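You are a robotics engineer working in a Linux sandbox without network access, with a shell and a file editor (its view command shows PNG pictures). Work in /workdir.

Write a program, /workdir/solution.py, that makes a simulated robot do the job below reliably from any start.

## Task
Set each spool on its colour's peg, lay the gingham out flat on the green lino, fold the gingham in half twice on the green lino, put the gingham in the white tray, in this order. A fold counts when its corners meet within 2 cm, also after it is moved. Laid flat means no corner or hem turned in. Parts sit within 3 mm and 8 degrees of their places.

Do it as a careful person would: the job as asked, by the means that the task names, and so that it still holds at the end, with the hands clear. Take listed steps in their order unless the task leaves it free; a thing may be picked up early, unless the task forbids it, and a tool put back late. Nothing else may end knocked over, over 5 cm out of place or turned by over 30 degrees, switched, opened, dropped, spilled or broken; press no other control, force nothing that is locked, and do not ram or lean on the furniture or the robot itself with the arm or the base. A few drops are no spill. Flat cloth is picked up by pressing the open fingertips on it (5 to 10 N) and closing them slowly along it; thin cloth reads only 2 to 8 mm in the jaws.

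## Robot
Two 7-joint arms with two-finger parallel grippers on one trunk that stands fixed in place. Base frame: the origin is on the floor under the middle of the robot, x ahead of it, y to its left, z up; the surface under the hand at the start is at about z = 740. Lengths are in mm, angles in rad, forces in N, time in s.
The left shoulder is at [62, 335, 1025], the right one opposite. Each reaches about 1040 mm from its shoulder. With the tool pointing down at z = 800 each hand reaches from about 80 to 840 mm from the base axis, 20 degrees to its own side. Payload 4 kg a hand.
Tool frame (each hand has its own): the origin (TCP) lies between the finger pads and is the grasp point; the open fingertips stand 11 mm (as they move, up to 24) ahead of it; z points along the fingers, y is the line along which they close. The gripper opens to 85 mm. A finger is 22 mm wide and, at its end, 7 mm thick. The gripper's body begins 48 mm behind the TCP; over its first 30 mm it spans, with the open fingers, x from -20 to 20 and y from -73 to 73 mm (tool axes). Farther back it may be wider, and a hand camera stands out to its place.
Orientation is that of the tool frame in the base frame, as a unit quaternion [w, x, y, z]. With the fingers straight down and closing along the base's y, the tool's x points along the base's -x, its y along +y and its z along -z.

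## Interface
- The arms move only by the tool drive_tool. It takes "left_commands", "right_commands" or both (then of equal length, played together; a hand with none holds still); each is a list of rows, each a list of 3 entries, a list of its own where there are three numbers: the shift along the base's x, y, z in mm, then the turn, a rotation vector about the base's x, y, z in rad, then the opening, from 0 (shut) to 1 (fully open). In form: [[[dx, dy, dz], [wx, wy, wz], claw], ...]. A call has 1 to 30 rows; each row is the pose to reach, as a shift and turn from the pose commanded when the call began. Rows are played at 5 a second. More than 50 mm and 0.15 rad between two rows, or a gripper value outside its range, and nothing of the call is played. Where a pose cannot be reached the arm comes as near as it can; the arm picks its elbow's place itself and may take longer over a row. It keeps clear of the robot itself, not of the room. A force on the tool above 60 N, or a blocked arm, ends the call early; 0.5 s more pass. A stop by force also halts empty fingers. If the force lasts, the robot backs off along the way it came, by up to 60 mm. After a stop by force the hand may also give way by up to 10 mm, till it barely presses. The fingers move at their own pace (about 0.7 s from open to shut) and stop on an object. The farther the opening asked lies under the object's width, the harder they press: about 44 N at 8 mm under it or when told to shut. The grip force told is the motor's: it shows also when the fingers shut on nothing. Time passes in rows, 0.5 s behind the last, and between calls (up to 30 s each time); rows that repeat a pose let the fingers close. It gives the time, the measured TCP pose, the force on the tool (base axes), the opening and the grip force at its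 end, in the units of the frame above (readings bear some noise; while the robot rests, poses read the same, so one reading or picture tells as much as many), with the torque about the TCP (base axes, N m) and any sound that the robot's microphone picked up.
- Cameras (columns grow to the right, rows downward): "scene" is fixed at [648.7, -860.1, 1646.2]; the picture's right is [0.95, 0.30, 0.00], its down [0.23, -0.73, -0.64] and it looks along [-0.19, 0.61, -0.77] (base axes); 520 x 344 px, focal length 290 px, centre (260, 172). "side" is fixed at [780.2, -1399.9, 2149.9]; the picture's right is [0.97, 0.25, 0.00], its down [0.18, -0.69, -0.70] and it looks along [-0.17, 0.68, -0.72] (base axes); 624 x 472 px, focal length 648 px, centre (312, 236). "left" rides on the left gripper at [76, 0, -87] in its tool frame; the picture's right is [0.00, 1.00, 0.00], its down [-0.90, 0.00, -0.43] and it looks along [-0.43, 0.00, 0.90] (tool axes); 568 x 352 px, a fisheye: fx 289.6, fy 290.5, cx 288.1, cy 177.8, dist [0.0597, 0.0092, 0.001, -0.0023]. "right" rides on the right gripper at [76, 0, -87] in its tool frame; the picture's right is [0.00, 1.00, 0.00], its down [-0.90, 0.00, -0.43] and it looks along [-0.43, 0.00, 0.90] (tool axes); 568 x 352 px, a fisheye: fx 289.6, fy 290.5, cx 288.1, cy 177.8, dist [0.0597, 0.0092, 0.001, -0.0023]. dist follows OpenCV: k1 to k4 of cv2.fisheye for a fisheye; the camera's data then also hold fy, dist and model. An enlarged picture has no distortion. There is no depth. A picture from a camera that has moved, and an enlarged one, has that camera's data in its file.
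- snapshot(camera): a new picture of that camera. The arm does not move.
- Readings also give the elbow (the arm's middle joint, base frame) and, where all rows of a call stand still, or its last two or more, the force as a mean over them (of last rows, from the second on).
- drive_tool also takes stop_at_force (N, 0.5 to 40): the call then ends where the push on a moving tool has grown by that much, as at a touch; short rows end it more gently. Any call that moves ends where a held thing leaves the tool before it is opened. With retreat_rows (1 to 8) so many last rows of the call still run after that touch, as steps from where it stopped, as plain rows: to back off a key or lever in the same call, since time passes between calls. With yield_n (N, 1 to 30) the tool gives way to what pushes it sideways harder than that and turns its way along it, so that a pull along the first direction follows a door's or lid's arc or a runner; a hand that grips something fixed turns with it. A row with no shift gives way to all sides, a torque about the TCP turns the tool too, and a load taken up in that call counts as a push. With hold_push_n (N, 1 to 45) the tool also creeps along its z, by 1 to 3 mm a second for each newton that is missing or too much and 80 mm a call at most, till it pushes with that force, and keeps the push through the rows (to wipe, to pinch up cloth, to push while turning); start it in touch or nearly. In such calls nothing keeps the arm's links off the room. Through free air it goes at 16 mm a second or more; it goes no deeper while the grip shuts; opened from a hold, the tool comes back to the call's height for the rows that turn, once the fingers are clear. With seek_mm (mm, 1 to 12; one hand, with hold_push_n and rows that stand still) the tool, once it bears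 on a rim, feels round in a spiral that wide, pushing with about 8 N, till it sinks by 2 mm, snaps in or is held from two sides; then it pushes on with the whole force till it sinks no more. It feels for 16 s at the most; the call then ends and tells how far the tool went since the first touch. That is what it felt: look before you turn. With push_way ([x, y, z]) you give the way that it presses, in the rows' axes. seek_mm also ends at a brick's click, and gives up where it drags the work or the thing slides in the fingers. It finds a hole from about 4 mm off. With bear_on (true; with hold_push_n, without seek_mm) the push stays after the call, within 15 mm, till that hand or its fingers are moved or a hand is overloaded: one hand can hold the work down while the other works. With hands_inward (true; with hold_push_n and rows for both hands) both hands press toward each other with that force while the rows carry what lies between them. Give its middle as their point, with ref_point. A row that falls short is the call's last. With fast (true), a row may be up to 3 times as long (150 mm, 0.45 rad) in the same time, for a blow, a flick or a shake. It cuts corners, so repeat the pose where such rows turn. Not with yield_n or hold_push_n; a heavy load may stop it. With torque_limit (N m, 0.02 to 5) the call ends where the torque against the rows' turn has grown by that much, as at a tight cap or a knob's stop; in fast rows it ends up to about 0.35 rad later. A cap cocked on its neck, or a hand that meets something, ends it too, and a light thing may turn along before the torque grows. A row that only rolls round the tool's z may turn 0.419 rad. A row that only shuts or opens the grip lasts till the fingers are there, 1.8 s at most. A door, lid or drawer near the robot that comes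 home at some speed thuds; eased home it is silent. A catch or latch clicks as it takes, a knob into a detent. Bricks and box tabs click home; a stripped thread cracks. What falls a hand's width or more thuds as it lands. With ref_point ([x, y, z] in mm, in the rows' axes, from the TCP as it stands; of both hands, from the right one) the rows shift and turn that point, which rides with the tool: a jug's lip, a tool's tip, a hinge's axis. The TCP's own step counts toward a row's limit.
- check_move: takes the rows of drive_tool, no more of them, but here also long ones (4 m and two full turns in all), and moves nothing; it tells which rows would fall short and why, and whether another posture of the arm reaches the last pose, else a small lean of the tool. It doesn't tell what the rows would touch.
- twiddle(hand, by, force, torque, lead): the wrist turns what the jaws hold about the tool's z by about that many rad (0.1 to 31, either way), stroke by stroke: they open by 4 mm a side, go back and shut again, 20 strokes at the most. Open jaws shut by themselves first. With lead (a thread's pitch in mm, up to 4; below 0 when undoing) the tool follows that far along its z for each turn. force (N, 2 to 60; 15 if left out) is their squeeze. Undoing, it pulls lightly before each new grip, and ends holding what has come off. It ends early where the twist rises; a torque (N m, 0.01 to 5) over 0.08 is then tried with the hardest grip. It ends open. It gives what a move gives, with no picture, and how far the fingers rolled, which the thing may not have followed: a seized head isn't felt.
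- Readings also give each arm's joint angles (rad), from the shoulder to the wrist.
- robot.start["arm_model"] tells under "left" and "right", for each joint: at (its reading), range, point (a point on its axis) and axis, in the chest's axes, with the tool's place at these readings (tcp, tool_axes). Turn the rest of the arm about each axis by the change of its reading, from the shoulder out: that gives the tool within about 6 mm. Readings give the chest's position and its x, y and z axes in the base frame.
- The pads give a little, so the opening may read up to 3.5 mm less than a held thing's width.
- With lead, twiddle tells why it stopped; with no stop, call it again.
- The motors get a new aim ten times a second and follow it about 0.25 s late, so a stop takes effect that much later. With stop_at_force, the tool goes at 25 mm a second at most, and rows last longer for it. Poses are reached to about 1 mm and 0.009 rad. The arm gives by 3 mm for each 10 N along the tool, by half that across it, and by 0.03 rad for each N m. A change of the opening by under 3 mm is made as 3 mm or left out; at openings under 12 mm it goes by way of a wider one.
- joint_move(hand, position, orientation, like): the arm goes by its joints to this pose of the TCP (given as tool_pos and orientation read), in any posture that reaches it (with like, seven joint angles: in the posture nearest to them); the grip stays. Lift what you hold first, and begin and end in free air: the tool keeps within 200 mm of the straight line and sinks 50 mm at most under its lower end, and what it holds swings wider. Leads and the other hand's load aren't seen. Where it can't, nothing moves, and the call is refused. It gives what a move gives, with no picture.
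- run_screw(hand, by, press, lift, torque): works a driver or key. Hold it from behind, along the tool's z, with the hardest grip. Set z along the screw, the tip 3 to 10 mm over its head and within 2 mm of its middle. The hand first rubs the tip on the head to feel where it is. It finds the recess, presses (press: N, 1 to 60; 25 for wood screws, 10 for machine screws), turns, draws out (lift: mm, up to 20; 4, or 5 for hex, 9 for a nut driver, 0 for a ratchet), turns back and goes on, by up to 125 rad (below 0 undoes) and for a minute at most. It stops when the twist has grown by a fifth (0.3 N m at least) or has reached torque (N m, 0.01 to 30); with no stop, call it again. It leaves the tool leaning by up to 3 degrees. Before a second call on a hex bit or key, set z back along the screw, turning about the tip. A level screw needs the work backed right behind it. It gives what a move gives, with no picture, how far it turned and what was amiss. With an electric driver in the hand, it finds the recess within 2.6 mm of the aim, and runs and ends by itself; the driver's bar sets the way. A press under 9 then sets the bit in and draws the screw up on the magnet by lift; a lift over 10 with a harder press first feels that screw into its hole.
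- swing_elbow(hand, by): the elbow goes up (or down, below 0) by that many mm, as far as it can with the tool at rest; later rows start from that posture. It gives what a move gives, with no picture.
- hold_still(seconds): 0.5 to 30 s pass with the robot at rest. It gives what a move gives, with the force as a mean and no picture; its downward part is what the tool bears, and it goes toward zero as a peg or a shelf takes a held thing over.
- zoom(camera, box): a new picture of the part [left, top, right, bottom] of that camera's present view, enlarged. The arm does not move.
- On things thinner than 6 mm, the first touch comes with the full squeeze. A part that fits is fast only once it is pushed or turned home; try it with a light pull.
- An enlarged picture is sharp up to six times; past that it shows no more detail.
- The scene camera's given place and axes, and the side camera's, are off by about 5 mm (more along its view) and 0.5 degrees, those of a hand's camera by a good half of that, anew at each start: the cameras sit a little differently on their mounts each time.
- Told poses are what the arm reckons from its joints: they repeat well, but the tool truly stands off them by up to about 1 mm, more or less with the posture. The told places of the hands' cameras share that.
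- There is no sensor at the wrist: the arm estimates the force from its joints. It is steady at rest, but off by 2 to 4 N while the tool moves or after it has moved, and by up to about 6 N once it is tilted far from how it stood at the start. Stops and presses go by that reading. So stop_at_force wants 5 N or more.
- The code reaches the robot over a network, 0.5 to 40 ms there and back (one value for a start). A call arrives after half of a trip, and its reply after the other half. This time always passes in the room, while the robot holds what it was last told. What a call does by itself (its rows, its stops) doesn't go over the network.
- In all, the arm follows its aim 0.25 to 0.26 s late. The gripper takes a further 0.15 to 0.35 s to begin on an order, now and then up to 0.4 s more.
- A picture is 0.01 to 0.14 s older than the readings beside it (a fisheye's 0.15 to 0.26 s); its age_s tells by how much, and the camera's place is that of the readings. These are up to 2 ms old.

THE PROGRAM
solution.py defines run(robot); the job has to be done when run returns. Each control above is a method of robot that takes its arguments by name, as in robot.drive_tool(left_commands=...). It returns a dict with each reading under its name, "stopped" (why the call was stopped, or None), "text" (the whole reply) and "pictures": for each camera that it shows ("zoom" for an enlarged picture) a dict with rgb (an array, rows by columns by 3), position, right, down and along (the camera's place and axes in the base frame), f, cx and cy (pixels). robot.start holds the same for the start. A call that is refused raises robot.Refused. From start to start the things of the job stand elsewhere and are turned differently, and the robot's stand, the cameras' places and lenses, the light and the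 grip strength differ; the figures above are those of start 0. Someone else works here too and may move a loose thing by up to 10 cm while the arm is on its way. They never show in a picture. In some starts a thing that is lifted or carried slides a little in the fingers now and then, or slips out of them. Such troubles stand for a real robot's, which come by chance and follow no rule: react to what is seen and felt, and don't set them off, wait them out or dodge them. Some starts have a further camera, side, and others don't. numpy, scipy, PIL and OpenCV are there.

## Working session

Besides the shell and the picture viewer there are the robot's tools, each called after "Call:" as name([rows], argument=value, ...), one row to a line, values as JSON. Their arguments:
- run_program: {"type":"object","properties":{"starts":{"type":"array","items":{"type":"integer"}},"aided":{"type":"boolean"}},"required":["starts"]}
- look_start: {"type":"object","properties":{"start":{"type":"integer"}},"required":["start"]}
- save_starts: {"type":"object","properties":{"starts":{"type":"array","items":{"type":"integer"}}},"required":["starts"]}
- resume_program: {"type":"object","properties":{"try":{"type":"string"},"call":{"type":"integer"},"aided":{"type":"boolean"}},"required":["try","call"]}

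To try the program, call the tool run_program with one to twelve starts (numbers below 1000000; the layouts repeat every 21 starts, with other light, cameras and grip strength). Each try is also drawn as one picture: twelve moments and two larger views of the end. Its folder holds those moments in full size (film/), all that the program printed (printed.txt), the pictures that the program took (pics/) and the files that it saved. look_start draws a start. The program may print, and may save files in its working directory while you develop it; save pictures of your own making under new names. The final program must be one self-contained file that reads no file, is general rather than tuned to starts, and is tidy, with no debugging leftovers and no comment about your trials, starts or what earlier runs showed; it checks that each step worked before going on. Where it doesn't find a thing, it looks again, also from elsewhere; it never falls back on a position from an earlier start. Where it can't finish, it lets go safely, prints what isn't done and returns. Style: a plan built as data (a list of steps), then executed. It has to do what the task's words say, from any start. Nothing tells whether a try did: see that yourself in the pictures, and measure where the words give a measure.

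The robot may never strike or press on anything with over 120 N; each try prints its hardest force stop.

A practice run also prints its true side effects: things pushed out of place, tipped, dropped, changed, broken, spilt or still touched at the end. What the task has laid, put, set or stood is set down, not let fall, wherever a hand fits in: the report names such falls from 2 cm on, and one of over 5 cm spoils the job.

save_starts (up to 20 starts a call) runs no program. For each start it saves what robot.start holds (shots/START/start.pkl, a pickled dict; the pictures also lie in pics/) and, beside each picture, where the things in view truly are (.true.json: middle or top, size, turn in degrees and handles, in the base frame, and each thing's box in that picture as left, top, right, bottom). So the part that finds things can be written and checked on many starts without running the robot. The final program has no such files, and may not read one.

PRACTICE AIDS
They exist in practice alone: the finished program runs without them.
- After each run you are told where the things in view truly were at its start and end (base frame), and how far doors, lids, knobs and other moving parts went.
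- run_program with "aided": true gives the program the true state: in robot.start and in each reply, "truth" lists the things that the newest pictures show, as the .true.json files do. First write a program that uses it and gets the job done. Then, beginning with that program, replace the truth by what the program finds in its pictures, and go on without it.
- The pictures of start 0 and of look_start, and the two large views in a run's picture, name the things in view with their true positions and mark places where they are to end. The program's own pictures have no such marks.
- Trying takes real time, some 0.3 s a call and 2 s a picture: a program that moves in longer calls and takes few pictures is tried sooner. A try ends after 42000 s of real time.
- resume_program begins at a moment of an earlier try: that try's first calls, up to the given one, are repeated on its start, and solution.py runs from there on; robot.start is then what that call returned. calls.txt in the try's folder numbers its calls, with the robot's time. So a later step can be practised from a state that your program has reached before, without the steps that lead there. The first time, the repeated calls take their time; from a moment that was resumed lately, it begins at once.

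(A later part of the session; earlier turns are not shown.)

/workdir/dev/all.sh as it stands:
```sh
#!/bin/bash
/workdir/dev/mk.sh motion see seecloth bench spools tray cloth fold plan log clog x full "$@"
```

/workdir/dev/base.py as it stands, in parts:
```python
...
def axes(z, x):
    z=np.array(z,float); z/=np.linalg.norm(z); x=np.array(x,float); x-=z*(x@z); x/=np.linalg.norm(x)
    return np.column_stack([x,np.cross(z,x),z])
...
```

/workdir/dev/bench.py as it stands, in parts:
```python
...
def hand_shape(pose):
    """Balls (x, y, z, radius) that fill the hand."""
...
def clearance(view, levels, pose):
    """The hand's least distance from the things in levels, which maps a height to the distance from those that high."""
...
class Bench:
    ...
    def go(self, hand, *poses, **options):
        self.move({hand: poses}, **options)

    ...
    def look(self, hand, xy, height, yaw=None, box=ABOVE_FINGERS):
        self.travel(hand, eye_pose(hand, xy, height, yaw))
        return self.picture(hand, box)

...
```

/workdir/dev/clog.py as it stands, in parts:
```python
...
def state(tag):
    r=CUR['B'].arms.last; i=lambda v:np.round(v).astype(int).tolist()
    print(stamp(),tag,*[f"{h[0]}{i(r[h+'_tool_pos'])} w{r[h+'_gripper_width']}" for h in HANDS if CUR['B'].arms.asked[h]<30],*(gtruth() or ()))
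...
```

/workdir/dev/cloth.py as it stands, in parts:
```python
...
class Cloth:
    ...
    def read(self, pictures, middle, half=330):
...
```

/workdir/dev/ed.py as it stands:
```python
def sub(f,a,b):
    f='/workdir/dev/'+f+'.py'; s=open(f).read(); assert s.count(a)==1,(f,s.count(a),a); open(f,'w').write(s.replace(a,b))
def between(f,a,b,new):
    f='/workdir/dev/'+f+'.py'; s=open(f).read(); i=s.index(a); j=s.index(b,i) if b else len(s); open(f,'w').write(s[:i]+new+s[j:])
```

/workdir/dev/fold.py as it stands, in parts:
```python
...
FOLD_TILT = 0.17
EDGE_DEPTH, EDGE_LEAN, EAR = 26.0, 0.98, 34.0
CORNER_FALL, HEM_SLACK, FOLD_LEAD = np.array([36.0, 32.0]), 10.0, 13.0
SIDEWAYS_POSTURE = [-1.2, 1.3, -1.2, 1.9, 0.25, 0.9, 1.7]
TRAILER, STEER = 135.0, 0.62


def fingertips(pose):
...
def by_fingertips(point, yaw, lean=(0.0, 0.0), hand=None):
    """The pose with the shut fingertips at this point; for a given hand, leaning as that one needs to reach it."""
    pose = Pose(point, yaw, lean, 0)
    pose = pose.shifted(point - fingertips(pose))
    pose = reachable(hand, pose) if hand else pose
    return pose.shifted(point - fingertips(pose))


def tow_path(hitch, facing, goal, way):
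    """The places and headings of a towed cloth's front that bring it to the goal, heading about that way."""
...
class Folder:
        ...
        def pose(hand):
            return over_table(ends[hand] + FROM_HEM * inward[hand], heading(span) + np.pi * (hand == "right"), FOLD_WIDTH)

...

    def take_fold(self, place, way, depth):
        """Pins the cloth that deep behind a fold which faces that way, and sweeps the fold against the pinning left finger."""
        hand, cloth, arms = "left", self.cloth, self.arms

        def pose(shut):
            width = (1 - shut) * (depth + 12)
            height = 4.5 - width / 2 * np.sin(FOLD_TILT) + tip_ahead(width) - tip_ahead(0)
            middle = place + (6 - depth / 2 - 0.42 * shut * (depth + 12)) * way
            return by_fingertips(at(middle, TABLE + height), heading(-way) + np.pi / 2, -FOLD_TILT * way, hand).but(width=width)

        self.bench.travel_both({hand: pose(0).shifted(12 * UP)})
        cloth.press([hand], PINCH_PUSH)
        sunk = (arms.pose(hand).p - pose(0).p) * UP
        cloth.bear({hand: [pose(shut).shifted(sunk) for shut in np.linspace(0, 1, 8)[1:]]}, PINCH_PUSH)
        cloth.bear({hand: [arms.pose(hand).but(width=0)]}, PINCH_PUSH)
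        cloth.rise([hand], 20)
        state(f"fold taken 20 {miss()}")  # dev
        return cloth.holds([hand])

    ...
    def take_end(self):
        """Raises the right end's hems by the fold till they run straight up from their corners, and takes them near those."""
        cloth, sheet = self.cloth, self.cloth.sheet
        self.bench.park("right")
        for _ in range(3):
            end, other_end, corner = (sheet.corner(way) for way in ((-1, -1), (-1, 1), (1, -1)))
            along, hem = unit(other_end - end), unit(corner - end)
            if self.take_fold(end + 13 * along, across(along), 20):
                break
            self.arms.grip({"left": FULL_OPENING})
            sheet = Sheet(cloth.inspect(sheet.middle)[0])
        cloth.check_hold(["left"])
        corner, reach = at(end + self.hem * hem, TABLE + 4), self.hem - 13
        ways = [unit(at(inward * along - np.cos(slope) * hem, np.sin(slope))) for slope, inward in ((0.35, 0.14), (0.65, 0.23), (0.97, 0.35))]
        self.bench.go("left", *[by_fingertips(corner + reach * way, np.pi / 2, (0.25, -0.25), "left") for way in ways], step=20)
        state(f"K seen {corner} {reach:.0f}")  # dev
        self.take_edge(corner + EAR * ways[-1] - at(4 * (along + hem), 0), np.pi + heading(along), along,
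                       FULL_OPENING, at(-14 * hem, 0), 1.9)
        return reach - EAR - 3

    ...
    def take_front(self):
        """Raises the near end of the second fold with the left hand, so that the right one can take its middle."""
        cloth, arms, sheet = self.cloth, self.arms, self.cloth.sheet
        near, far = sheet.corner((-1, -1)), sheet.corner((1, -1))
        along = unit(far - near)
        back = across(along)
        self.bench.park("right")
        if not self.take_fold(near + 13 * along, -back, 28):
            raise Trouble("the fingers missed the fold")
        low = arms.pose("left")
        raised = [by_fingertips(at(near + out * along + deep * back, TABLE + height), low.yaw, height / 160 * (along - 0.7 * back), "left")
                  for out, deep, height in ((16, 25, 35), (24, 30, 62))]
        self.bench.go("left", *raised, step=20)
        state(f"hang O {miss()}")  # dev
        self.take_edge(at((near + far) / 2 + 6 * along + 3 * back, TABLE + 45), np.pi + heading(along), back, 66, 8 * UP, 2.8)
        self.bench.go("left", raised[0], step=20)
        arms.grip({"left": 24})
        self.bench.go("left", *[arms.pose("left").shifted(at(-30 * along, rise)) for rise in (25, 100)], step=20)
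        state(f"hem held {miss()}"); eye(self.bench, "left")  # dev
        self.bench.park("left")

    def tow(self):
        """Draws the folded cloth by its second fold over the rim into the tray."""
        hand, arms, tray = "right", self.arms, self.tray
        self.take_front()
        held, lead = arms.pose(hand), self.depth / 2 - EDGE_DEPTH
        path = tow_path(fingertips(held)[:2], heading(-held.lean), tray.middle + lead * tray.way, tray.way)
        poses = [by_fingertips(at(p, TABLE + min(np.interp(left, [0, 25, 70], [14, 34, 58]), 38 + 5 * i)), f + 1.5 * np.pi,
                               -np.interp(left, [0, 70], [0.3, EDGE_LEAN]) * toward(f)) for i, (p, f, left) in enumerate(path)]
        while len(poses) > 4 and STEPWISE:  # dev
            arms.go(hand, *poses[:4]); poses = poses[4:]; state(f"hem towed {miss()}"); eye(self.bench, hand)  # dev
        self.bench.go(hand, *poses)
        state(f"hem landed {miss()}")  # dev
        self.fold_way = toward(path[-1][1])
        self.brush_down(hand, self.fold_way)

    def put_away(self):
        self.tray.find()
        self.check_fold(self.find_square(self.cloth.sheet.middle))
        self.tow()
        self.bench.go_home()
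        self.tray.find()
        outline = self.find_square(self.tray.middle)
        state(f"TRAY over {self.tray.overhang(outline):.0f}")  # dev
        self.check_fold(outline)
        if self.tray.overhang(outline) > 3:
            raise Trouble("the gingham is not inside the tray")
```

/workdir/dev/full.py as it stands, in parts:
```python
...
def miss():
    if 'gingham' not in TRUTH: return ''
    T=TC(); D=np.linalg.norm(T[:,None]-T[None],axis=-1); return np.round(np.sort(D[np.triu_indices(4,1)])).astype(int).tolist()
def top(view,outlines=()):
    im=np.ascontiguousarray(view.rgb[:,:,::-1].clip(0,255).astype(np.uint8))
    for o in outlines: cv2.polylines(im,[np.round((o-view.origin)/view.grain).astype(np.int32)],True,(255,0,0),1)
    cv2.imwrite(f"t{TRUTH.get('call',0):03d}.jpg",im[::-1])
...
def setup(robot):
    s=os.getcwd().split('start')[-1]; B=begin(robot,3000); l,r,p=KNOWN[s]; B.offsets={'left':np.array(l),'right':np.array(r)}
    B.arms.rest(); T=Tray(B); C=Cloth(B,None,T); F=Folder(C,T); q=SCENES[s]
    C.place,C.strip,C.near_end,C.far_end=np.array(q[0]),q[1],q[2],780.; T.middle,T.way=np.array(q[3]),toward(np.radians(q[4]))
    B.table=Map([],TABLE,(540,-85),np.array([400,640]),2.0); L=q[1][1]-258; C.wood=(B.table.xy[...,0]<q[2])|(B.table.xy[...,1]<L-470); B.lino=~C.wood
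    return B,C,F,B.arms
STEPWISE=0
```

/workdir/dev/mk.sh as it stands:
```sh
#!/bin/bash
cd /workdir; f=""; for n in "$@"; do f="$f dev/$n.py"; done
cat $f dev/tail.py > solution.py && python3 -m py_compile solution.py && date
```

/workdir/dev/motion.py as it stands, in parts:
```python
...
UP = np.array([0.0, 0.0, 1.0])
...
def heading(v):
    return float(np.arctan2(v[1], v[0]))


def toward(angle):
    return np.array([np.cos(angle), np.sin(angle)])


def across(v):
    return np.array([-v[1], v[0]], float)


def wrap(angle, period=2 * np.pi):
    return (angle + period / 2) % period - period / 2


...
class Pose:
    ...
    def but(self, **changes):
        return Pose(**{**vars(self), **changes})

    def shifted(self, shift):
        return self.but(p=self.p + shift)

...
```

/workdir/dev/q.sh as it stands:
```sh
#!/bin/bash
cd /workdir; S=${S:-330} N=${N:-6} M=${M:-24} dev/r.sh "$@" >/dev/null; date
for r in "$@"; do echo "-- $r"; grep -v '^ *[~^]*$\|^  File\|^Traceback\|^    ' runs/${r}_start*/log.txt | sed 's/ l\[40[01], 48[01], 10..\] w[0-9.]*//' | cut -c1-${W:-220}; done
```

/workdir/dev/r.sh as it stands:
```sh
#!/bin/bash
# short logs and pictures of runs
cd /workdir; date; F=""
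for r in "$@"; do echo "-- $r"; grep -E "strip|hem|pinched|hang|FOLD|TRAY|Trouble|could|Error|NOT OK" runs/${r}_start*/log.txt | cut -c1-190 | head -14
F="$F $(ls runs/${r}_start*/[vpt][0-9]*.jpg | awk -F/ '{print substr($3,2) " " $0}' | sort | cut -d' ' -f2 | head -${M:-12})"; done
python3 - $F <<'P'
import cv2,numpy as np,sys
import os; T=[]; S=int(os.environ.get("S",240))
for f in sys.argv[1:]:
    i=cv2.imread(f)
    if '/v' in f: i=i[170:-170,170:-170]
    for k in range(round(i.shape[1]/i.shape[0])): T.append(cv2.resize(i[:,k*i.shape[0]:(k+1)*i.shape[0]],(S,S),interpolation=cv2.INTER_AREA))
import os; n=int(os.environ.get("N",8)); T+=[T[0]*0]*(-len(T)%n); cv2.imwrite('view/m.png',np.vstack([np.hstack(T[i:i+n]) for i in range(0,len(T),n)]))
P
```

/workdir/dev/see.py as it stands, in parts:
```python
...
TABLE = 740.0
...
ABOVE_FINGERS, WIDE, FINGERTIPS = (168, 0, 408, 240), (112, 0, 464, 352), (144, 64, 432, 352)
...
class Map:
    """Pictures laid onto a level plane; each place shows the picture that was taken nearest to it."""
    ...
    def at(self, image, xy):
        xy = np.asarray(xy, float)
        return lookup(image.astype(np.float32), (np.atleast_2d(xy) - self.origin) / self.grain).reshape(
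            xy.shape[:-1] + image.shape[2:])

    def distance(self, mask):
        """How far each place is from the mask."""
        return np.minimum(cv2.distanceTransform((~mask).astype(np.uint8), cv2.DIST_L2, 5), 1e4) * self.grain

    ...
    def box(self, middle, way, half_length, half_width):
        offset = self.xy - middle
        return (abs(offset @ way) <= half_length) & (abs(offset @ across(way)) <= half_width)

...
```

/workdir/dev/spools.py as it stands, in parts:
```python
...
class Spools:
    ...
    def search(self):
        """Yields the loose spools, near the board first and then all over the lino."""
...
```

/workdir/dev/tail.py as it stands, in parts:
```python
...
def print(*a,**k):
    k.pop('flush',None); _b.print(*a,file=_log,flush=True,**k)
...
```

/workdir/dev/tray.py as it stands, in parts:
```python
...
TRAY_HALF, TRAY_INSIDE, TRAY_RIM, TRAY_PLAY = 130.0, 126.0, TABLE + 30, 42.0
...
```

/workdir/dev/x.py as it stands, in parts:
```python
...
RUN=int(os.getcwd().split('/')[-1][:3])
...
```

```bash
cd /workdir && for b in 089 105 227; do echo "batch $b"; grep -h "looking again\|could not" runs/${b}_start*/log.txt | sed 's/row [0-9]*//; s/[0-9.]\+/N/g' | cut -c1-110 | sort | uniq -c | sort -rn | head -12; echo trails $(grep -h "\] trailed" runs/${b}_start*/log.txt | wc -l) lays $(grep -h "smoothed" runs/${b}_start*/log.txt | wc -l); done; grep -l "left the tool" runs/227_start*/log.txt runs/105_start*/log.txt
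```

```text
batch 089
     20 spools: a spool is no longer where it was seen; looking again
     11 gingham: the cloth is not in the fingers; looking again
      9 could not make room on the lino: the tray is not in sight
      8 spools: a spool would not go on its peg; looking again
      4 gingham: stopped in  (right hand): the held thing left the tool; the commanded pose is now the measured one; l
      4 gingham: no second corner is free; looking again
      4 gingham: a pose is out of reach; looking again
      3 spools: the fingers missed the spool; looking again
      1 spools: the pegs are not in sight; looking again
      1 could not set each spool on its peg: not on their pegs: red, black
      1 could not set each spool on its peg: not on their pegs: red
      1 could not fold it in half again: the corners do not meet
trails 77 lays 106
batch 105
     11 could not fold it in half again: the corners do not meet
      9 gingham: the fingers missed the cloth; looking again
      7 gingham: the cloth is not in the fingers; looking again
      4 gingham: no second corner is free; looking again
      3 gingham: stopped in  (right hand): the held thing left the tool; the commanded pose is now the measured one; l
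      2 spools: the fingers missed the spool; looking again
      1 spools: the fingers met something; looking again
      1 spools: stopped in  (left hand): the held thing left the tool; the commanded pose is now the measured one; loo
      1 gingham: the gingham is not in sight; looking again
      1 gingham: a pose is out of reach; looking again
      1 could not set each spool on its peg: the pegs are not in sight
      1 could not put the gingham in the tray: the gingham is not inside the tray
trails 98 lays 74
batch 227
     82 gingham: the gingham is out of reach; looking again
      5 spools: a spool is no longer where it was seen; looking again
      5 gingham: the fingers missed the cloth; looking again
      4 spools: a spool is out of reach; looking again
      4 could not put the gingham in the tray: the corners do not meet
      3 spools: stopped in  (left hand): the held thing left the tool; the commanded pose is now the measured one; loo
      2 spools: the fingers missed the spool; looking again
      2 gingham: no second corner is free; looking again
      2 could not fold it in half again: the hanging corners could not be taken
      1 spools: the fingers met something; looking again
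      1 gingham: the cloth is not in the fingers; looking again
      1 gingham: stopped in  (right hand): the held thing left the tool; the commanded pose is now the measured one; l
trails 50 lays 29
runs/227_start150/log.txt
runs/227_start152/log.txt
runs/227_start157/log.txt
runs/227_start158/log.txt
runs/227_start159/log.txt
runs/105_start136/log.txt
runs/105_start137/log.txt
runs/105_start138/log.txt
runs/105_start140/log.txt
runs/105_start141/log.txt
runs/105_start143/log.txt
runs/105_start145/log.txt
```

```bash
cd /workdir && cat > dev/t2.py <<'E'
exec(open('/workdir/dev/h.py').read())
for s in range(148,160):
    L=open(f'/workdir/runs/227_start{s}/log.txt').read()
    m=re.search(r'tray \[ *(\S+) +(\S+?) *\] (\S+)',L); mid=np.array([float(m[1]),float(m[2])]); way=toward(np.radians(float(m[3])))
    pl=re.findall(r'place (\[.*?\]) \((.*?)\) (\S+) ',L)[-1]
    F=[l for l in L.split('\n') if 'FOLD' in l and max(eval(re.search(r'miss (\[.*?\])',l)[1]))<40]
    if not F: print(s,pl); continue
    K=np.array(eval(re.search(r'(\[\[.*\]\])',F[0])[1]))[:,:2].mean(0); hitch=K-[88,180]
    v=Map([],TABLE,(540,-85),np.array([400,640]),2.0); tr=v.box(mid,way,130,130); lv={TRAY_RIM+2:v.distance(tr)}
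    out=[]
    for lean,w,z in ((.98,66,53),(.98,60,46),(.85,60,48),(.75,60,50)):
        p=by_fingertips(at(hitch,TABLE+z),np.pi,lean*np.array([0,1.])).but(width=w)
        out.append((round(min(clearance(v,lv,p.shifted(d*p.axes[:,2])) for d in np.arange(-100,27,6))),round((hand_shape(p.shifted(26*p.axes[:,2]))@[0,0,1,-1]).min()-TABLE)))
    path=tow_path(hitch+[0,22],-np.pi/2,mid+63*way,way); e=path[-1]
    print(s,s%21,pl[0],'hitch',hitch,'gap',round(float(v.at(lv[TRAY_RIM+2],hitch))),'tray',mid,round(float(m[3])),out,'end',np.round((e[0]-63*toward(e[1])-mid)@np.array([way,across(way)]).T),round(np.degrees(wrap(e[1]-heading(way)))))
E
python3 dev/t2.py
```

```text
148 1 [510.  23.] hitch [447.5  -66.75] gap 130 tray [ 414.8 -322.7] -101 [(45, 9), (40, 4), (55, 7), (62, 10)] end [1. 0.] -1
149 2 [510.  -5.] hitch [412.75 -79.5 ] gap 192 tray [ 473.1 -394.1] -83 [(107, 9), (101, 4), (116, 7), (124, 10)] end [1. 0.] 0
150 3 [ 510. -107.] hitch [ 414.   -196.25] gap 185 tray [ 403.1 -510.7] -93 [(100, 9), (95, 4), (110, 7), (117, 10)] end [ 1. -0.] 0
151 4 [510. -59.] hitch [ 441.5 -133. ] gap 178 tray [ 361.4 -430.2] -98 [(93, 9), (88, 4), (102, 7), (110, 10)] end [ 1. -0.] 0
152 5 [ 510. -153.] hitch [ 421.25 -215.75] gap 177 tray [ 418.5 -522.7] -88 [(92, 9), (87, 4), (102, 7), (109, 10)] end [ 1. -0.] 0
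153 6 [510. -45.] hitch [ 429.25 -109.  ] gap 168 tray [ 442.2 -405.2] -84 [(83, 9), (77, 4), (92, 7), (100, 10)] end [ 1. -0.] 0
154 7 [510. -97.] hitch [ 435.75 -149.5 ] gap 162 tray [ 434.5 -440.4] -93 [(77, 9), (71, 4), (86, 7), (94, 10)] end [1. 0.] 0
155 8 [510. -49.] hitch [ 429.25 -119.25] gap 181 tray [ 475.1 -429.8] -74 [(99, 9), (94, 4), (108, 7), (116, 10)] end [ 1. -0.] 1
156 9 [510. -51.] hitch [ 425.5 -117.5] gap 174 tray [ 420.8 -423. ] -81 [(89, 9), (83, 4), (98, 7), (106, 10)] end [ 1. -0.] 1
157 ('[510.  19.]', 'np.float64(-183.0), np.float64(221.0)', '256.0')
158 ('[ 510. -143.]', 'np.float64(-365.0), np.float64(77.0)', '304.0')
159 12 [510.  -1.] hitch [424. -52.] gap 194 tray [ 450.3 -383.9] -72 [(112, 9), (107, 4), (121, 7), (128, 10)] end [ 1. -1.] 1
```

```bash
cd /workdir && python3 - <<'E'
exec(open('dev/ed.py').read())
sub('fold','''    def take_fold(self, place, way, depth):
        """Pins the cloth that deep behind a fold which faces that way, and sweeps the fold against the pinning left finger."""
''','''    def take_fold(self, end, along, way, depth):
        """Pins the cloth that deep behind the end of a fold which faces that way, and sweeps the fold against the pinning finger."""
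''')
sub('fold','''middle = place + (6 - depth / 2''','''middle = end + 13 * along + (6 - depth / 2''')
sub('fold','''heading(-way) + np.pi / 2, -FOLD_TILT''','''heading(along), -FOLD_TILT''')
sub('fold','''self.take_fold(end + 13 * along, across(along), 20)''','''self.take_fold(end, along, across(along), 20)''')
sub('fold','''self.take_fold(near + 13 * along, -back, 28)''','''self.take_fold(near, along, -back, 28)''')
between('fold','        low = arms.pose("left")\n','        self.bench.go("left", *raised, step=20)','''        raised = [by_fingertips(at(near + out * along + deep * back, TABLE + height), heading(along), -0.1 * back, "left")
                  for out, deep, height in ((20, 27, 32), (33, 30, 55))]
''')
sub('fold','''at((near + far) / 2 + 6 * along + 3 * back, TABLE + 45), np.pi + heading(along), back, 66, 8 * UP, 2.8)''','''at((near + far) / 2 + 4 * back, TABLE + 41), np.pi + heading(along), back, 66, 11 * UP, 2.8)''')
sub('fold','''self.depth / 2 - EDGE_DEPTH''','''self.depth / 2 - EDGE_DEPTH - 8''')
E
dev/all.sh e88
```

```text
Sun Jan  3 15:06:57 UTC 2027
```

Call:
resume_program(try="229_start8", call=208, aided=true)

```text
start 8: the program ran to its end; ended at 466 s after 45 calls; force stops 0; side effects: none; picture: runs/231_start8/film.png
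truly, at the start (base frame, mm): red linen spool middle [493.0, 207.0, 769.0], turned -90.0 degrees; green linen spool middle [641.0, 231.0, 769.0], turned -14.0 degrees; blue linen spool middle [373.0, 207.0, 769.0], turned -90.0 degrees; yellow linen spool middle [433.0, 207.0, 769.0], turned -90.0 degrees; black linen spool middle [553.0, 207.0, 769.0], turned -90.0 degrees; gingham middle [778.0, 235.0, 759.0], its own corners [[781.0, 200.0, 742.0], [794.0, 108.0, 756.0], [798.0, 100.0, 763.0], [672.0, 289.0, 741.0]], 27% lying open; green lino top [590.0, -85.0, 740.0], turned -90.0 degrees; fabric tray top [476.0, -430.0, 744.0], turned -73.0 degrees; thread stand middle [493.0, 295.0, 772.0], turned -90.0 degrees; thread board middle [493.0, 255.0, 744.0], turned -90.0 degrees; white tray middle [476.0, -430.0, 755.0], turned -73.0 degrees; yellow painting t-shirt middle [766.0, -410.0, 775.0], its own corners (two of the hem, then the upper outer ends) [[847.0, -415.0, 742.0], [771.0, -433.0, 741.0], [750.0, -312.0, 741.0], [827.0, -483.0, 743.0]], the middle of its top edge [674.0, -357.0, 742.0], 17% lying open
truly, at the end (base frame, mm): red linen spool middle [493.0, 207.0, 769.0], turned -90.0 degrees; green linen spool middle [672.0, 236.0, 754.0], turned -90.0 degrees; blue linen spool middle [373.0, 207.0, 769.0], turned -90.0 degrees; yellow linen spool middle [433.0, 207.0, 769.0], turned -90.0 degrees; black linen spool middle [553.0, 207.0, 769.0], turned -90.0 degrees; gingham middle [466.0, -425.0, 748.0], its own corners [[529.0, -314.0, 746.0], [530.0, -332.0, 750.0], [515.0, -316.0, 748.0], [535.0, -318.0, 750.0]], 26% lying open; green lino top [590.0, -85.0, 740.0], turned -90.0 degrees; fabric tray top [476.0, -430.0, 744.0], turned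 -73.0 degrees; white tray middle [476.0, -430.0, 755.0], turned -73.0 degrees; wing nut middle [627.0, -620.0, 751.0], turned -10.0 degrees; black collar middle [595.0, -665.0, 746.0], turned -90.0 degrees; thread stand middle [493.0, 295.0, 772.0], turned -90.0 degrees; yellow painting t-shirt middle [766.0, -410.0, 775.0], its own corners (two of the hem, then the upper outer ends) [[847.0, -415.0, 742.0], [771.0, -433.0, 741.0], [750.0, -312.0, 741.0], [827.0, -483.0, 743.0]], the middle of its top edge [674.0, -357.0, 742.0], 17% lying open; wing nut middle [692.0, -620.0, 751.0], turned 7.0 degrees; black collar middle [660.0, -665.0, 746.0], turned -90.0 degrees; thread board middle [493.0, 255.0, 744.0], turned -90.0 degrees
```

```bash
cd /workdir && dev/q.sh 231
```

```text
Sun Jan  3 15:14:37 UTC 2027
-- 231
[4 t409] FOLD deeper [6.1 2.5] broader [6.9 3.2] flaw 6.9 miss [8, 8, 8, 9, 10, 14] [[540, 55, 742], [537, 47, 746], [531, 52, 744], [545, 49, 745]] 0.26
[11 t426] fold taken 20 [9, 10, 11, 12, 14, 16] l[362, -98, 782] w2.4 [[541, 46, 741], [533, 36, 746], [530, 45, 744], [545, 39, 746]] 0.24
[12 t427] hang O [8, 10, 11, 12, 13, 16] l[382, -87, 820] w2.4 [[541, 46, 741], [533, 37, 746], [529, 46, 744], [544, 40, 746]] 0.22
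  joints [-0.784, 0.658, -0.48, 1.883, -0.693, 1.155, 0.775]
[19 t438] pinched K l[382, -87, 819] w2.4 r[448, -115, 780] w3.6 [[540, 46, 741], [533, 37, 746], [529, 46, 744], [544, 39, 746]] 0.22
[23 t441] hem held [9, 10, 11, 11, 12, 17] l[339, -90, 897] w24.4 r[448, -115, 780] w3.6 [[540, 46, 741], [533, 37, 746], [529, 46, 744], [544, 39, 746]] 0.24
[26 t449] hem towed [9, 11, 12, 13, 14, 17] r[403, -160, 806] w3.6 [[530, -35, 741], [519, -43, 746], [519, -32, 744], [532, -42, 746]] 0.23
[28 t451] hem towed [9, 12, 12, 12, 14, 17] r[385, -215, 811] w3.6 [[510, -93, 741], [500, -101, 746], [499, -89, 744], [512, -100, 746]] 0.23
[30 t452] hem towed [9, 11, 12, 13, 14, 17] r[397, -275, 812] w3.6 [[499, -133, 741], [490, -142, 746], [488, -131, 744], [503, -139, 746]] 0.23
[32 t453] hem towed [9, 12, 13, 13, 14, 18] r[425, -330, 811] w3.6 [[496, -166, 741], [490, -178, 746], [484, -167, 744], [501, -172, 746]] 0.23
[34 t455] hem towed [8, 11, 12, 13, 13, 17] r[453, -383, 811] w3.6 [[500, -206, 742], [496, -218, 746], [489, -208, 744], [506, -210, 746]] 0.24
[36 t456] hem towed [5, 12, 12, 16, 19, 20] r[477, -438, 810] w3.6 [[528, -284, 768], [524, -292, 760], [515, -289, 776], [532, -286, 766]] 0.2
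[38 t458] hem towed [8, 14, 14, 17, 20, 21] r[494, -484, 782] w3.6 [[529, -309, 746], [529, -326, 750], [515, -310, 748], [535, -313, 750]] 0.25
[40 t459] hem landed [8, 14, 15, 18, 20, 21] r[496, -490, 778] w3.6 [[529, -313, 746], [529, -331, 750], [515, -315, 748], [535, -317, 750]] 0.25
[42 t463] END [8, 14, 15, 18, 20, 22] r[506, -525, 837] w23.6 [[529, -314, 746], [530, -332, 750], [515, -316, 748], [535, -318, 750]] 0.26
```

View /workdir/view/m.png

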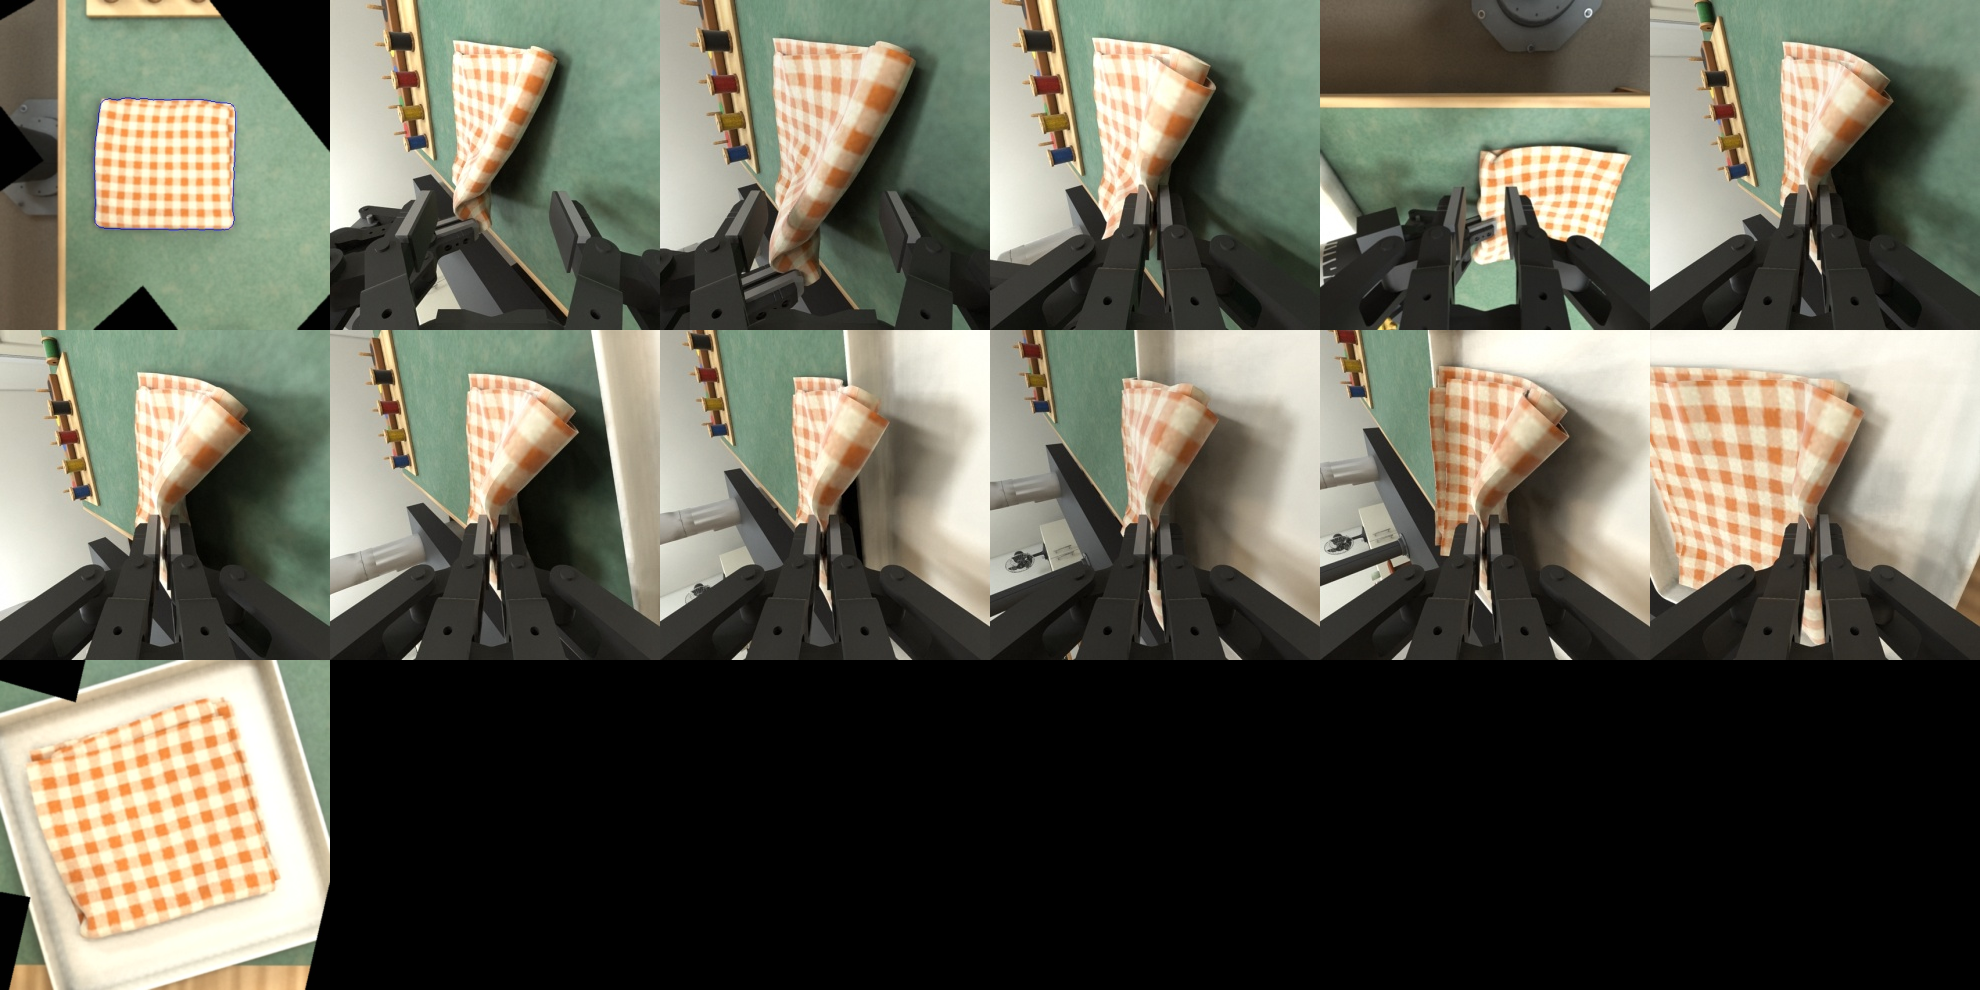

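```bash
cd /workdir && cat dev/sq.py; python3 dev/sq.py runs/227_start* | cut -c1-260; grep -v '^ *[~^]*$\|^  File\|^Traceback\|^    ' runs/229_start8/log.txt | cut -c1-200 | head -14
```

```text
import sys,glob,re,cv2,numpy as np,os
def turn(f):
    im=cv2.imread(f).astype(int); m=(im[...,0]-np.maximum(im[...,1],im[...,2]))>35
    ys,xs=np.nonzero(m); P=np.c_[xs,im.shape[0]-ys].astype(np.float32)
    a=cv2.minAreaRect(P)[2]; return (a+45)%90-45
for d in sys.argv[1:]:
    L=open(d+'/log.txt').read().split('\n'); order=None; print('==',d)
    for l in L:
        m=re.match(r'\[(\d+) t\d+\] (FOLD|laid \[|fold taken 20|pinched K|K seen|hem level|K\+ seen).*(\[\[\d.*\]\])',l)
        if not m: continue
        T=np.array(eval(m[3]),float)
        if m[2]=='fold taken 20':
            o=np.argsort(T[:,1]); lo=sorted(o[:2],key=lambda i:T[i,2]); hi=sorted(o[2:],key=lambda i:T[i,2])
            bp,tp=hi; bm=[i for i in lo if (i-bp)%2==1][0]; tm=[i for i in lo if i!=bm][0]; order=[bp,tp,tm,bm]
            print(' strip T+-B+',(T[tp]-T[bp]).astype(int),' T- -B-',(T[tm]-T[bm]).astype(int)); continue
        if order is None: continue
        if m[2]!='FOLD': print('  ',m[2],'T- -B-',(T[order[2]]-T[order[3]]).astype(int)); continue
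        f=f'{d}/t{int(m[1]):03d}.jpg'
        if not os.path.exists(f): continue
        a=np.radians(turn(f)); R=np.array([[np.cos(a),np.sin(a)],[-np.sin(a),np.cos(a)]])
        D=(T[order][:,:2]-T[order[0],:2])@R.T
        print('  ',m[1],'turn %3d'%np.degrees(a),*[f'{n}({int(round(u))},{int(round(v))},z{int(z)-740})' for n,(u,v),z in list(zip(('B+','T+','T-','B-'),D,T[order][:,2]))[1:]])
== runs/227_start148
 strip T+-B+ [ 5 -5  2]  T- -B- [ 2 -2  6]
   K seen T- -B- [ 22 -14   1]
   pinched K T- -B- [ 0 -8  4]
   hem level T- -B- [-5 -3  8]
   K+ seen T- -B- [-5  2  7]
   laid [ T- -B- [-6  2  6]
   352 turn   5 T+(5,-4,z2) T-(0,3,z8) B-(8,-11,z17)
   358 turn   5 T+(5,-4,z2) T-(0,3,z8) B-(8,-11,z17)
   371 turn   7 T+(4,-5,z2) T-(1,3,z8) B-(3,-15,z15)
   386 turn  -8 T+(2,-14,z8) T-(0,-10,z11) B-(-1,-33,z17)
== runs/227_start149
 strip T+-B+ [-4  1  0]  T- -B- [-3 -3 -1]
   K seen T- -B- [-23  15   0]
   pinched K T- -B- [-1 -1  0]
   hem level T- -B- [ 4 -2  1]
   K+ seen T- -B- [2 0 3]
   laid [ T- -B- [2 0 3]
   295 turn  11 T+(-4,1,z1) T-(6,2,z9) B-(3,3,z5)
   301 turn  11 T+(-4,1,z1) T-(5,2,z9) B-(3,3,z5)
   316 turn   7 T+(-3,-1,z5) T-(15,-11,z10) B-(8,5,z10)
== runs/227_start150
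 strip T+-B+ [-3  7  0]  T- -B- [-6  2 -3]
   K seen T- -B- [-32  30  -2]
   pinched K T- -B- [-2 38 -6]
   hem level T- -B- [-16  10 -22]
   K+ seen T- -B- [-14  -5 -20]
   laid [ T- -B- [-10  -8 -22]
   401 turn   8 T+(-4,7,z1) T-(-9,-8,z18) B-(-5,15,z2)
   407 turn   8 T+(-4,7,z1) T-(-9,-8,z18) B-(-5,15,z2)
   422 turn  -5 T+(-3,20,z6) T-(-9,-28,z22) B-(-4,11,z9)
== runs/227_start151
 strip T+-B+ [ 7 -3  6]  T- -B- [1 3 5]
   K seen T- -B- [18 -4  3]
   K seen T- -B- [18 -4  3]
   K seen T- -B- [18 -4  3]
 strip T+-B+ [16  4  4]  T- -B- [6 0 2]
   K seen T- -B- [ 5  0 -1]
   pinched K T- -B- [ 0 -5  1]
   hem level T- -B- [-1 -1  5]
   K+ seen T- -B- [-2  2  3]
   laid [ T- -B- [-3  2  3]
   708 turn   6 T+(3,5,z3) T-(0,5,z11) B-(5,-3,z8)
   714 turn   6 T+(3,5,z3) T-(0,5,z11) B-(5,-3,z8)
   729 turn -21 T+(12,-11,z5) T-(13,-10,z14) B-(15,-19,z10)
== runs/227_start152
 strip T+-B+ [5 0 2]  T- -B- [4 9 7]
   K seen T- -B- [ 29 -24   0]
   pinched K T- -B- [ -1 -19   1]
   hem level T- -B- [ 4 -7 17]
   K+ seen T- -B- [ 5  5 16]
   laid [ T- -B- [ 2  5 17]
   468 turn   6 T+(5,-1,z2) T-(9,-1,z4) B-(9,-20,z21)
   474 turn   6 T+(5,-1,z2) T-(9,-1,z4) B-(9,-20,z21)
   487 turn   2 T+(4,0,z2) T-(10,-1,z4) B-(9,-18,z21)
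   500 turn   3 T+(4,0,z2) T-(10,-4,z3) B-(10,-26,z20)
   515 turn  -3 T+(4,-2,z7) T-(10,-4,z9) B-(13,-35,z25)
== runs/227_start153
 strip T+-B+ [2 0 7]  T- -B- [-5  6 15]
   K seen T- -B- [40 17  5]
   pinched K T- -B- [ 2 16  6]
   hem level T- -B- [-14   7 -10]
   K+ seen T- -B- [-13  -2 -11]
   laid [ T- -B- [-12  -2 -12]
   319 turn   0 T+(3,0,z6) T-(-9,-23,z9) B-(3,-13,z9)
   325 turn   0 T+(3,0,z6) T-(-9,-23,z9) B-(3,-13,z9)
   338 turn  -1 T+(3,1,z7) T-(-7,-29,z9) B-(6,-24,z11)
   353 turn   8 T+(4,-10,z11) T-(-8,-45,z12) B-(4,-41,z14)
== runs/227_start154
 strip T+-B+ [3 0 1]  T- -B- [6 1 3]
   K seen T- -B- [15 -6 -1]
   pinched K T- -B- [ 1 -1 -1]
   hem level T- -B- [-1  1  0]
   K+ seen T- -B- [-1  0 -2]
   laid [ T- -B- [-1  0 -2]
   546 turn   6 T+(3,0,z3) T-(8,-5,z6) B-(10,-7,z9)
   552 turn   6 T+(3,0,z3) T-(8,-5,z6) B-(10,-7,z9)
   567 turn   0 T+(2,0,z6) T-(9,-27,z11) B-(19,-53,z12)
== runs/227_start155
 strip T+-B+ [5 1 2]  T- -B- [4 0 3]
   K seen T- -B- [4 1 1]
   pinched K T- -B- [ 1 -1  0]
   hem level T- -B- [-3  1  0]
   K+ seen T- -B- [-2  0 -2]
   laid [ T- -B- [-3  0 -2]
   320 turn   8 T+(4,0,z2) T-(8,5,z4) B-(10,2,z6)
   326 turn   8 T+(4,0,z2) T-(8,5,z4) B-(10,2,z6)
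   342 turn   9 T+(4,-1,z6) T-(11,5,z7) B-(24,-21,z10)
== runs/227_start156
 strip T+-B+ [5 2 2]  T- -B- [4 4 5]
   K seen T- -B- [ 6  5 -2]
   pinched K T- -B- [ 1  4 -1]
   hem level T- -B- [-4  3 -4]
   K+ seen T- -B- [-3 -1 -7]
   laid [ T- -B- [-3 -1 -7]
   327 turn   8 T+(3,3,z2) T-(11,4,z3) B-(13,0,z4)
   333 turn   7 T+(3,3,z2) T-(11,4,z3) B-(13,0,z4)
   349 turn   4 T+(10,-6,z7) T-(14,-6,z8) B-(17,-18,z9)
== runs/227_start157
== runs/227_start158
 strip T+-B+ [ 4 -6  1]  T- -B- [ 5 -2  6]
   K seen T- -B- [ 48 -27   4]
   pinched K T- -B- [ 40 -21   4]
   hem level T- -B- [160  28 172]
   K+ seen T- -B- [ 83 106 122]
   laid [ T- -B- [ 40 109  41]
   419 turn   0 T+(2,-2,z2) T-(9,-3,z1) B-(-41,-141,z6)
 strip T+-B+ [15 19  3]  T- -B- [-2  6  4]
   K seen T- -B- [ 16 -11   2]
   K seen T- -B- [ 16 -11   2]
   K seen T- -B- [ 16 -11   2]
== runs/227_start159
 strip T+-B+ [4 0 1]  T- -B- [1 4 1]
   K seen T- -B- [ 25 -17   2]
   pinched K T- -B- [ -1 -16   4]
   hem level T- -B- [ 1 -7 14]
   K+ seen T- -B- [ 2  5 14]
   laid [ T- -B- [-1  5 14]
   327 turn   8 T+(3,1,z2) T-(1,2,z6) B-(3,-8,z18)
   333 turn   8 T+(3,1,z2) T-(1,2,z6) B-(3,-8,z18)
   349 turn  16 T+(5,-2,z6) T-(3,-3,z11) B-(10,-20,z21)
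[6 t332] see [([345, 123], 0.82, 186), ([346, -225], 0.79, 186), ([537, -232], 0.79, 2), ([536, 131], 0.56, 5)] 0.51
[12 t345] fold taken 20 [5, 10, 351, 355, 358, 362] l[364, -210, 780] w2.8 [[531, 129, 742], [532, -229, 741], [535, -233, 742], [535, 122, 748]] 0.5
[13 t347] K seen [ 538.3 -231.9  744. ] 174 l[440, -166, 902] w2.8 [[531, 129, 742], [529, -230, 744], [534, -233, 748], [535, 122, 748]] 0.38
  joints [-1.056, 1.077, -0.988, 1.442, -0.103, 1.271, 1.894]
[19 t358] pinched K l[440, -166, 902] w2.8 r[516, -222, 770] w2.4 [[530, 127, 742], [526, -228, 741], [528, -232, 747], [534, 119, 748]] 0.37
[21 t362] hem level l[370, -202, 907] w2.8 r[519, -213, 906] w2.4 [[531, 55, 742], [551, -205, 895], [549, -206, 900], [535, 47, 748]] 0.37
[24 t368] K+ seen [538.6  55.7] q 0.09 from start [ 21.6 227.2] inward 2.0 l[372, -26, 857] w2.8 r[521, -22, 858] w2.4 [[531, 55, 742], [552, -21, 842], [550, -19, 846], [535, 47, 748]] 0.26
[25 t371] laid [7, 13, 24, 27, 35, 37] [493.4  21.9 753.6] l[358, 31, 776] w2.8 r[494, 27, 777] w2.4 [[532, 55, 741], [525, 31, 765], [519, 33, 768], [535, 48, 752]] 0.25
[37 t398] FOLD deeper [7.2 3. ] broader [5.6 2.5] flaw 7.3 miss [8, 8, 8, 9, 10, 14] l[400, 480, 1070] w24.0 [[540, 55, 742], [537, 47, 746], [531, 52, 744], [545, 49, 745]] 0.26
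[43 t405] FOLD deeper [7.2 3. ] broader [5.7 2.1] flaw 6.7 miss [8, 8, 8, 9, 10, 14] l[400, 480, 1070] w24.0 [[540, 55, 742], [537, 47, 746], [531, 52, 744], [545, 49, 745]] 0.26
[49 t417] fold taken 20 [7, 8, 9, 9, 10, 15] l[361, -104, 784] w1.6 [[541, 51, 742], [536, 44, 746], [531, 49, 744], [545, 45, 745]] 0.25
[50 t420] hang O [7, 8, 9, 9, 11, 15] l[376, -82, 860] w1.2 [[526, 40, 742], [522, 33, 746], [516, 37, 744], [531, 34, 745]] 0.2
  joints [-0.771, 0.679, -0.478, 1.866, -0.682, 1.145, 0.771]
[56 t428] pinched K l[376, -82, 860] w1.2 r[454, -117, 784] w0.0 [[526, 40, 741], [522, 34, 746], [516, 37, 744], [530, 34, 745]] 0.2
```

```bash
cd /workdir && python3 - <<'E'
exec(open('dev/ed.py').read())
sub('fold','np.array([36.0, 32.0])','np.array([30.0, 25.0])')
sub('fold','''        self.take_front()
        held, lead = arms.pose(hand), self.depth / 2 - EDGE_DEPTH - 8''','''        held, lead = arms.pose(hand), self.depth / 2 - EDGE_DEPTH + 3''')
sub('fold','''min(np.interp(left, [0, 25, 70], [14, 34, 58]), 38 + 5 * i)''','''min(np.interp(left, *TOW_HEIGHTS), 38 + 5 * i)''')
sub('fold','''TRAILER, STEER = 135.0, 0.62
''','''TRAILER, STEER = 135.0, 0.62
TOW_HEIGHTS = (0, 25, 70), (14, 34, 58)
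''')
sub('fold','''        self.tow()
''','''        self.take_front()
        self.tow()
''')
E
cat > dev/e89.py <<'E'
def run(robot):
    global STEPWISE, TOW_HEIGHTS; STEPWISE=1
    B,C,F,A=setup(robot); F.fold_way,F.depth,F.breadth=toward(-np.pi/2),178.,190.
    TOW_HEIGHTS={232:((0,25,70,130,200),(14,45,100,100,58)),233:((0,15,35,200),(14,40,62,58))}[RUN]
    F.tow(); state(f'END {miss()}')
    top(Map([B.look('right',F.tray.middle,330,box=WIDE)],TABLE+8,F.tray.middle,150,.5))
E
dev/all.sh e89; sed -n '228,240p' runs/231_start8/calls.txt
```

```text
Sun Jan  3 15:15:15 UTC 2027
228 437.5 s zoom
229 438.5 s drive_tool
230 439.6 s drive_tool
231 441.3 s drive_tool
232 441.3 s zoom
233 447.6 s drive_tool
234 449.2 s drive_tool
235 449.2 s zoom
236 450.6 s drive_tool
237 450.6 s zoom
238 452.0 s drive_tool
239 452.0 s zoom
240 453.3 s drive_tool
```

Call:
resume_program(try="231_start8", call=233, aided=true)

```text
start 8: the program ran to its end; ended at 467 s after 21 calls; force stops 0; side effects: none; picture: runs/232_start8/film.png
truly, at the start (base frame, mm): red linen spool middle [493.0, 207.0, 769.0], turned -90.0 degrees; green linen spool middle [641.0, 231.0, 769.0], turned -14.0 degrees; blue linen spool middle [373.0, 207.0, 769.0], turned -90.0 degrees; yellow linen spool middle [433.0, 207.0, 769.0], turned -90.0 degrees; black linen spool middle [553.0, 207.0, 769.0], turned -90.0 degrees; gingham middle [778.0, 235.0, 759.0], its own corners [[781.0, 200.0, 742.0], [794.0, 108.0, 756.0], [798.0, 100.0, 763.0], [672.0, 289.0, 741.0]], 27% lying open; green lino top [590.0, -85.0, 740.0], turned -90.0 degrees; fabric tray top [476.0, -430.0, 744.0], turned -73.0 degrees; thread stand middle [493.0, 295.0, 772.0], turned -90.0 degrees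; thread board middle [493.0, 255.0, 744.0], turned -90.0 degrees; white tray middle [476.0, -430.0, 755.0], turned -73.0 degrees; yellow painting t-shirt middle [766.0, -410.0, 775.0], its own corners (two of the hem, then the upper outer ends) [[847.0, -415.0, 742.0], [771.0, -433.0, 741.0], [750.0, -312.0, 741.0], [827.0, -483.0, 743.0]], the middle of its top edge [674.0, -357.0, 742.0], 17% lying open
truly, at the end (base frame, mm): red linen spool middle [493.0, 207.0, 769.0], turned -90.0 degrees; green linen spool middle [672.0, 236.0, 754.0], turned -90.0 degrees; blue linen spool middle [373.0, 207.0, 769.0], turned -90.0 degrees; yellow linen spool middle [433.0, 207.0, 769.0], turned -90.0 degrees; black linen spool middle [553.0, 207.0, 769.0], turned -90.0 degrees; gingham middle [470.0, -439.0, 749.0], its own corners [[535.0, -330.0, 746.0], [534.0, -346.0, 750.0], [519.0, -329.0, 748.0], [539.0, -333.0, 750.0]], 26% lying open; green lino top [590.0, -85.0, 740.0], turned -90.0 degrees; fabric tray top [476.0, -433.0, 744.0], turned -73.0 degrees; white tray middle [476.0, -433.0, 755.0], turned -73.0 degrees; wing nut middle [627.0, -620.0, 751.0], turned -10.0 degrees; black collar middle [595.0, -665.0, 746.0], turned -90.0 degrees; thread stand middle [493.0, 295.0, 772.0], turned -90.0 degrees; yellow painting t-shirt middle [766.0, -410.0, 775.0], its own corners (two of the hem, then the upper outer ends) [[847.0, -415.0, 742.0], [771.0, -433.0, 741.0], [750.0, -312.0, 741.0], [827.0, -483.0, 743.0]], the middle of its top edge [674.0, -357.0, 742.0], 17% lying open; wing nut middle [692.0, -620.0, 751.0], turned 7.0 degrees; black collar middle [660.0, -665.0, 746.0], turned -90.0 degrees; thread board middle [493.0, 255.0, 744.0], turned -90.0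 degrees
```

Call:
resume_program(try="231_start8", call=233, aided=true)

```text
start 8: the program ran to its end; ended at 467 s after 21 calls; force stops 0; side effects: none; picture: runs/233_start8/film.png
truly, at the start (base frame, mm): red linen spool middle [493.0, 207.0, 769.0], turned -90.0 degrees; green linen spool middle [641.0, 231.0, 769.0], turned -14.0 degrees; blue linen spool middle [373.0, 207.0, 769.0], turned -90.0 degrees; yellow linen spool middle [433.0, 207.0, 769.0], turned -90.0 degrees; black linen spool middle [553.0, 207.0, 769.0], turned -90.0 degrees; gingham middle [778.0, 235.0, 759.0], its own corners [[781.0, 200.0, 742.0], [794.0, 108.0, 756.0], [798.0, 100.0, 763.0], [672.0, 289.0, 741.0]], 27% lying open; green lino top [590.0, -85.0, 740.0], turned -90.0 degrees; fabric tray top [476.0, -430.0, 744.0], turned -73.0 degrees; thread stand middle [493.0, 295.0, 772.0], turned -90.0 degrees; thread board middle [493.0, 255.0, 744.0], turned -90.0 degrees; white tray middle [476.0, -430.0, 755.0], turned -73.0 degrees; yellow painting t-shirt middle [766.0, -410.0, 775.0], its own corners (two of the hem, then the upper outer ends) [[847.0, -415.0, 742.0], [771.0, -433.0, 741.0], [750.0, -312.0, 741.0], [827.0, -483.0, 743.0]], the middle of its top edge [674.0, -357.0, 742.0], 17% lying open
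truly, at the end (base frame, mm): red linen spool middle [493.0, 207.0, 769.0], turned -90.0 degrees; green linen spool middle [672.0, 236.0, 754.0], turned -90.0 degrees; blue linen spool middle [373.0, 207.0, 769.0], turned -90.0 degrees; yellow linen spool middle [433.0, 207.0, 769.0], turned -90.0 degrees; black linen spool middle [553.0, 207.0, 769.0], turned -90.0 degrees; gingham middle [471.0, -438.0, 748.0], its own corners [[536.0, -328.0, 746.0], [536.0, -346.0, 750.0], [522.0, -330.0, 749.0], [541.0, -332.0, 750.0]], 26% lying open; green lino top [590.0, -85.0, 740.0], turned -90.0 degrees; fabric tray top [476.0, -433.0, 744.0], turned -73.0 degrees; white tray middle [476.0, -433.0, 755.0], turned -73.0 degrees; wing nut middle [627.0, -620.0, 751.0], turned -10.0 degrees; black collar middle [595.0, -665.0, 746.0], turned -90.0 degrees; thread stand middle [493.0, 295.0, 772.0], turned -90.0 degrees; yellow painting t-shirt middle [766.0, -410.0, 775.0], its own corners (two of the hem, then the upper outer ends) [[847.0, -415.0, 742.0], [771.0, -433.0, 741.0], [750.0, -312.0, 741.0], [827.0, -483.0, 743.0]], the middle of its top edge [674.0, -357.0, 742.0], 17% lying open; wing nut middle [692.0, -620.0, 751.0], turned 7.0 degrees; black collar middle [660.0, -665.0, 746.0], turned -90.0 degrees; thread board middle [493.0, 255.0, 744.0], turned -90.0 degrees
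```

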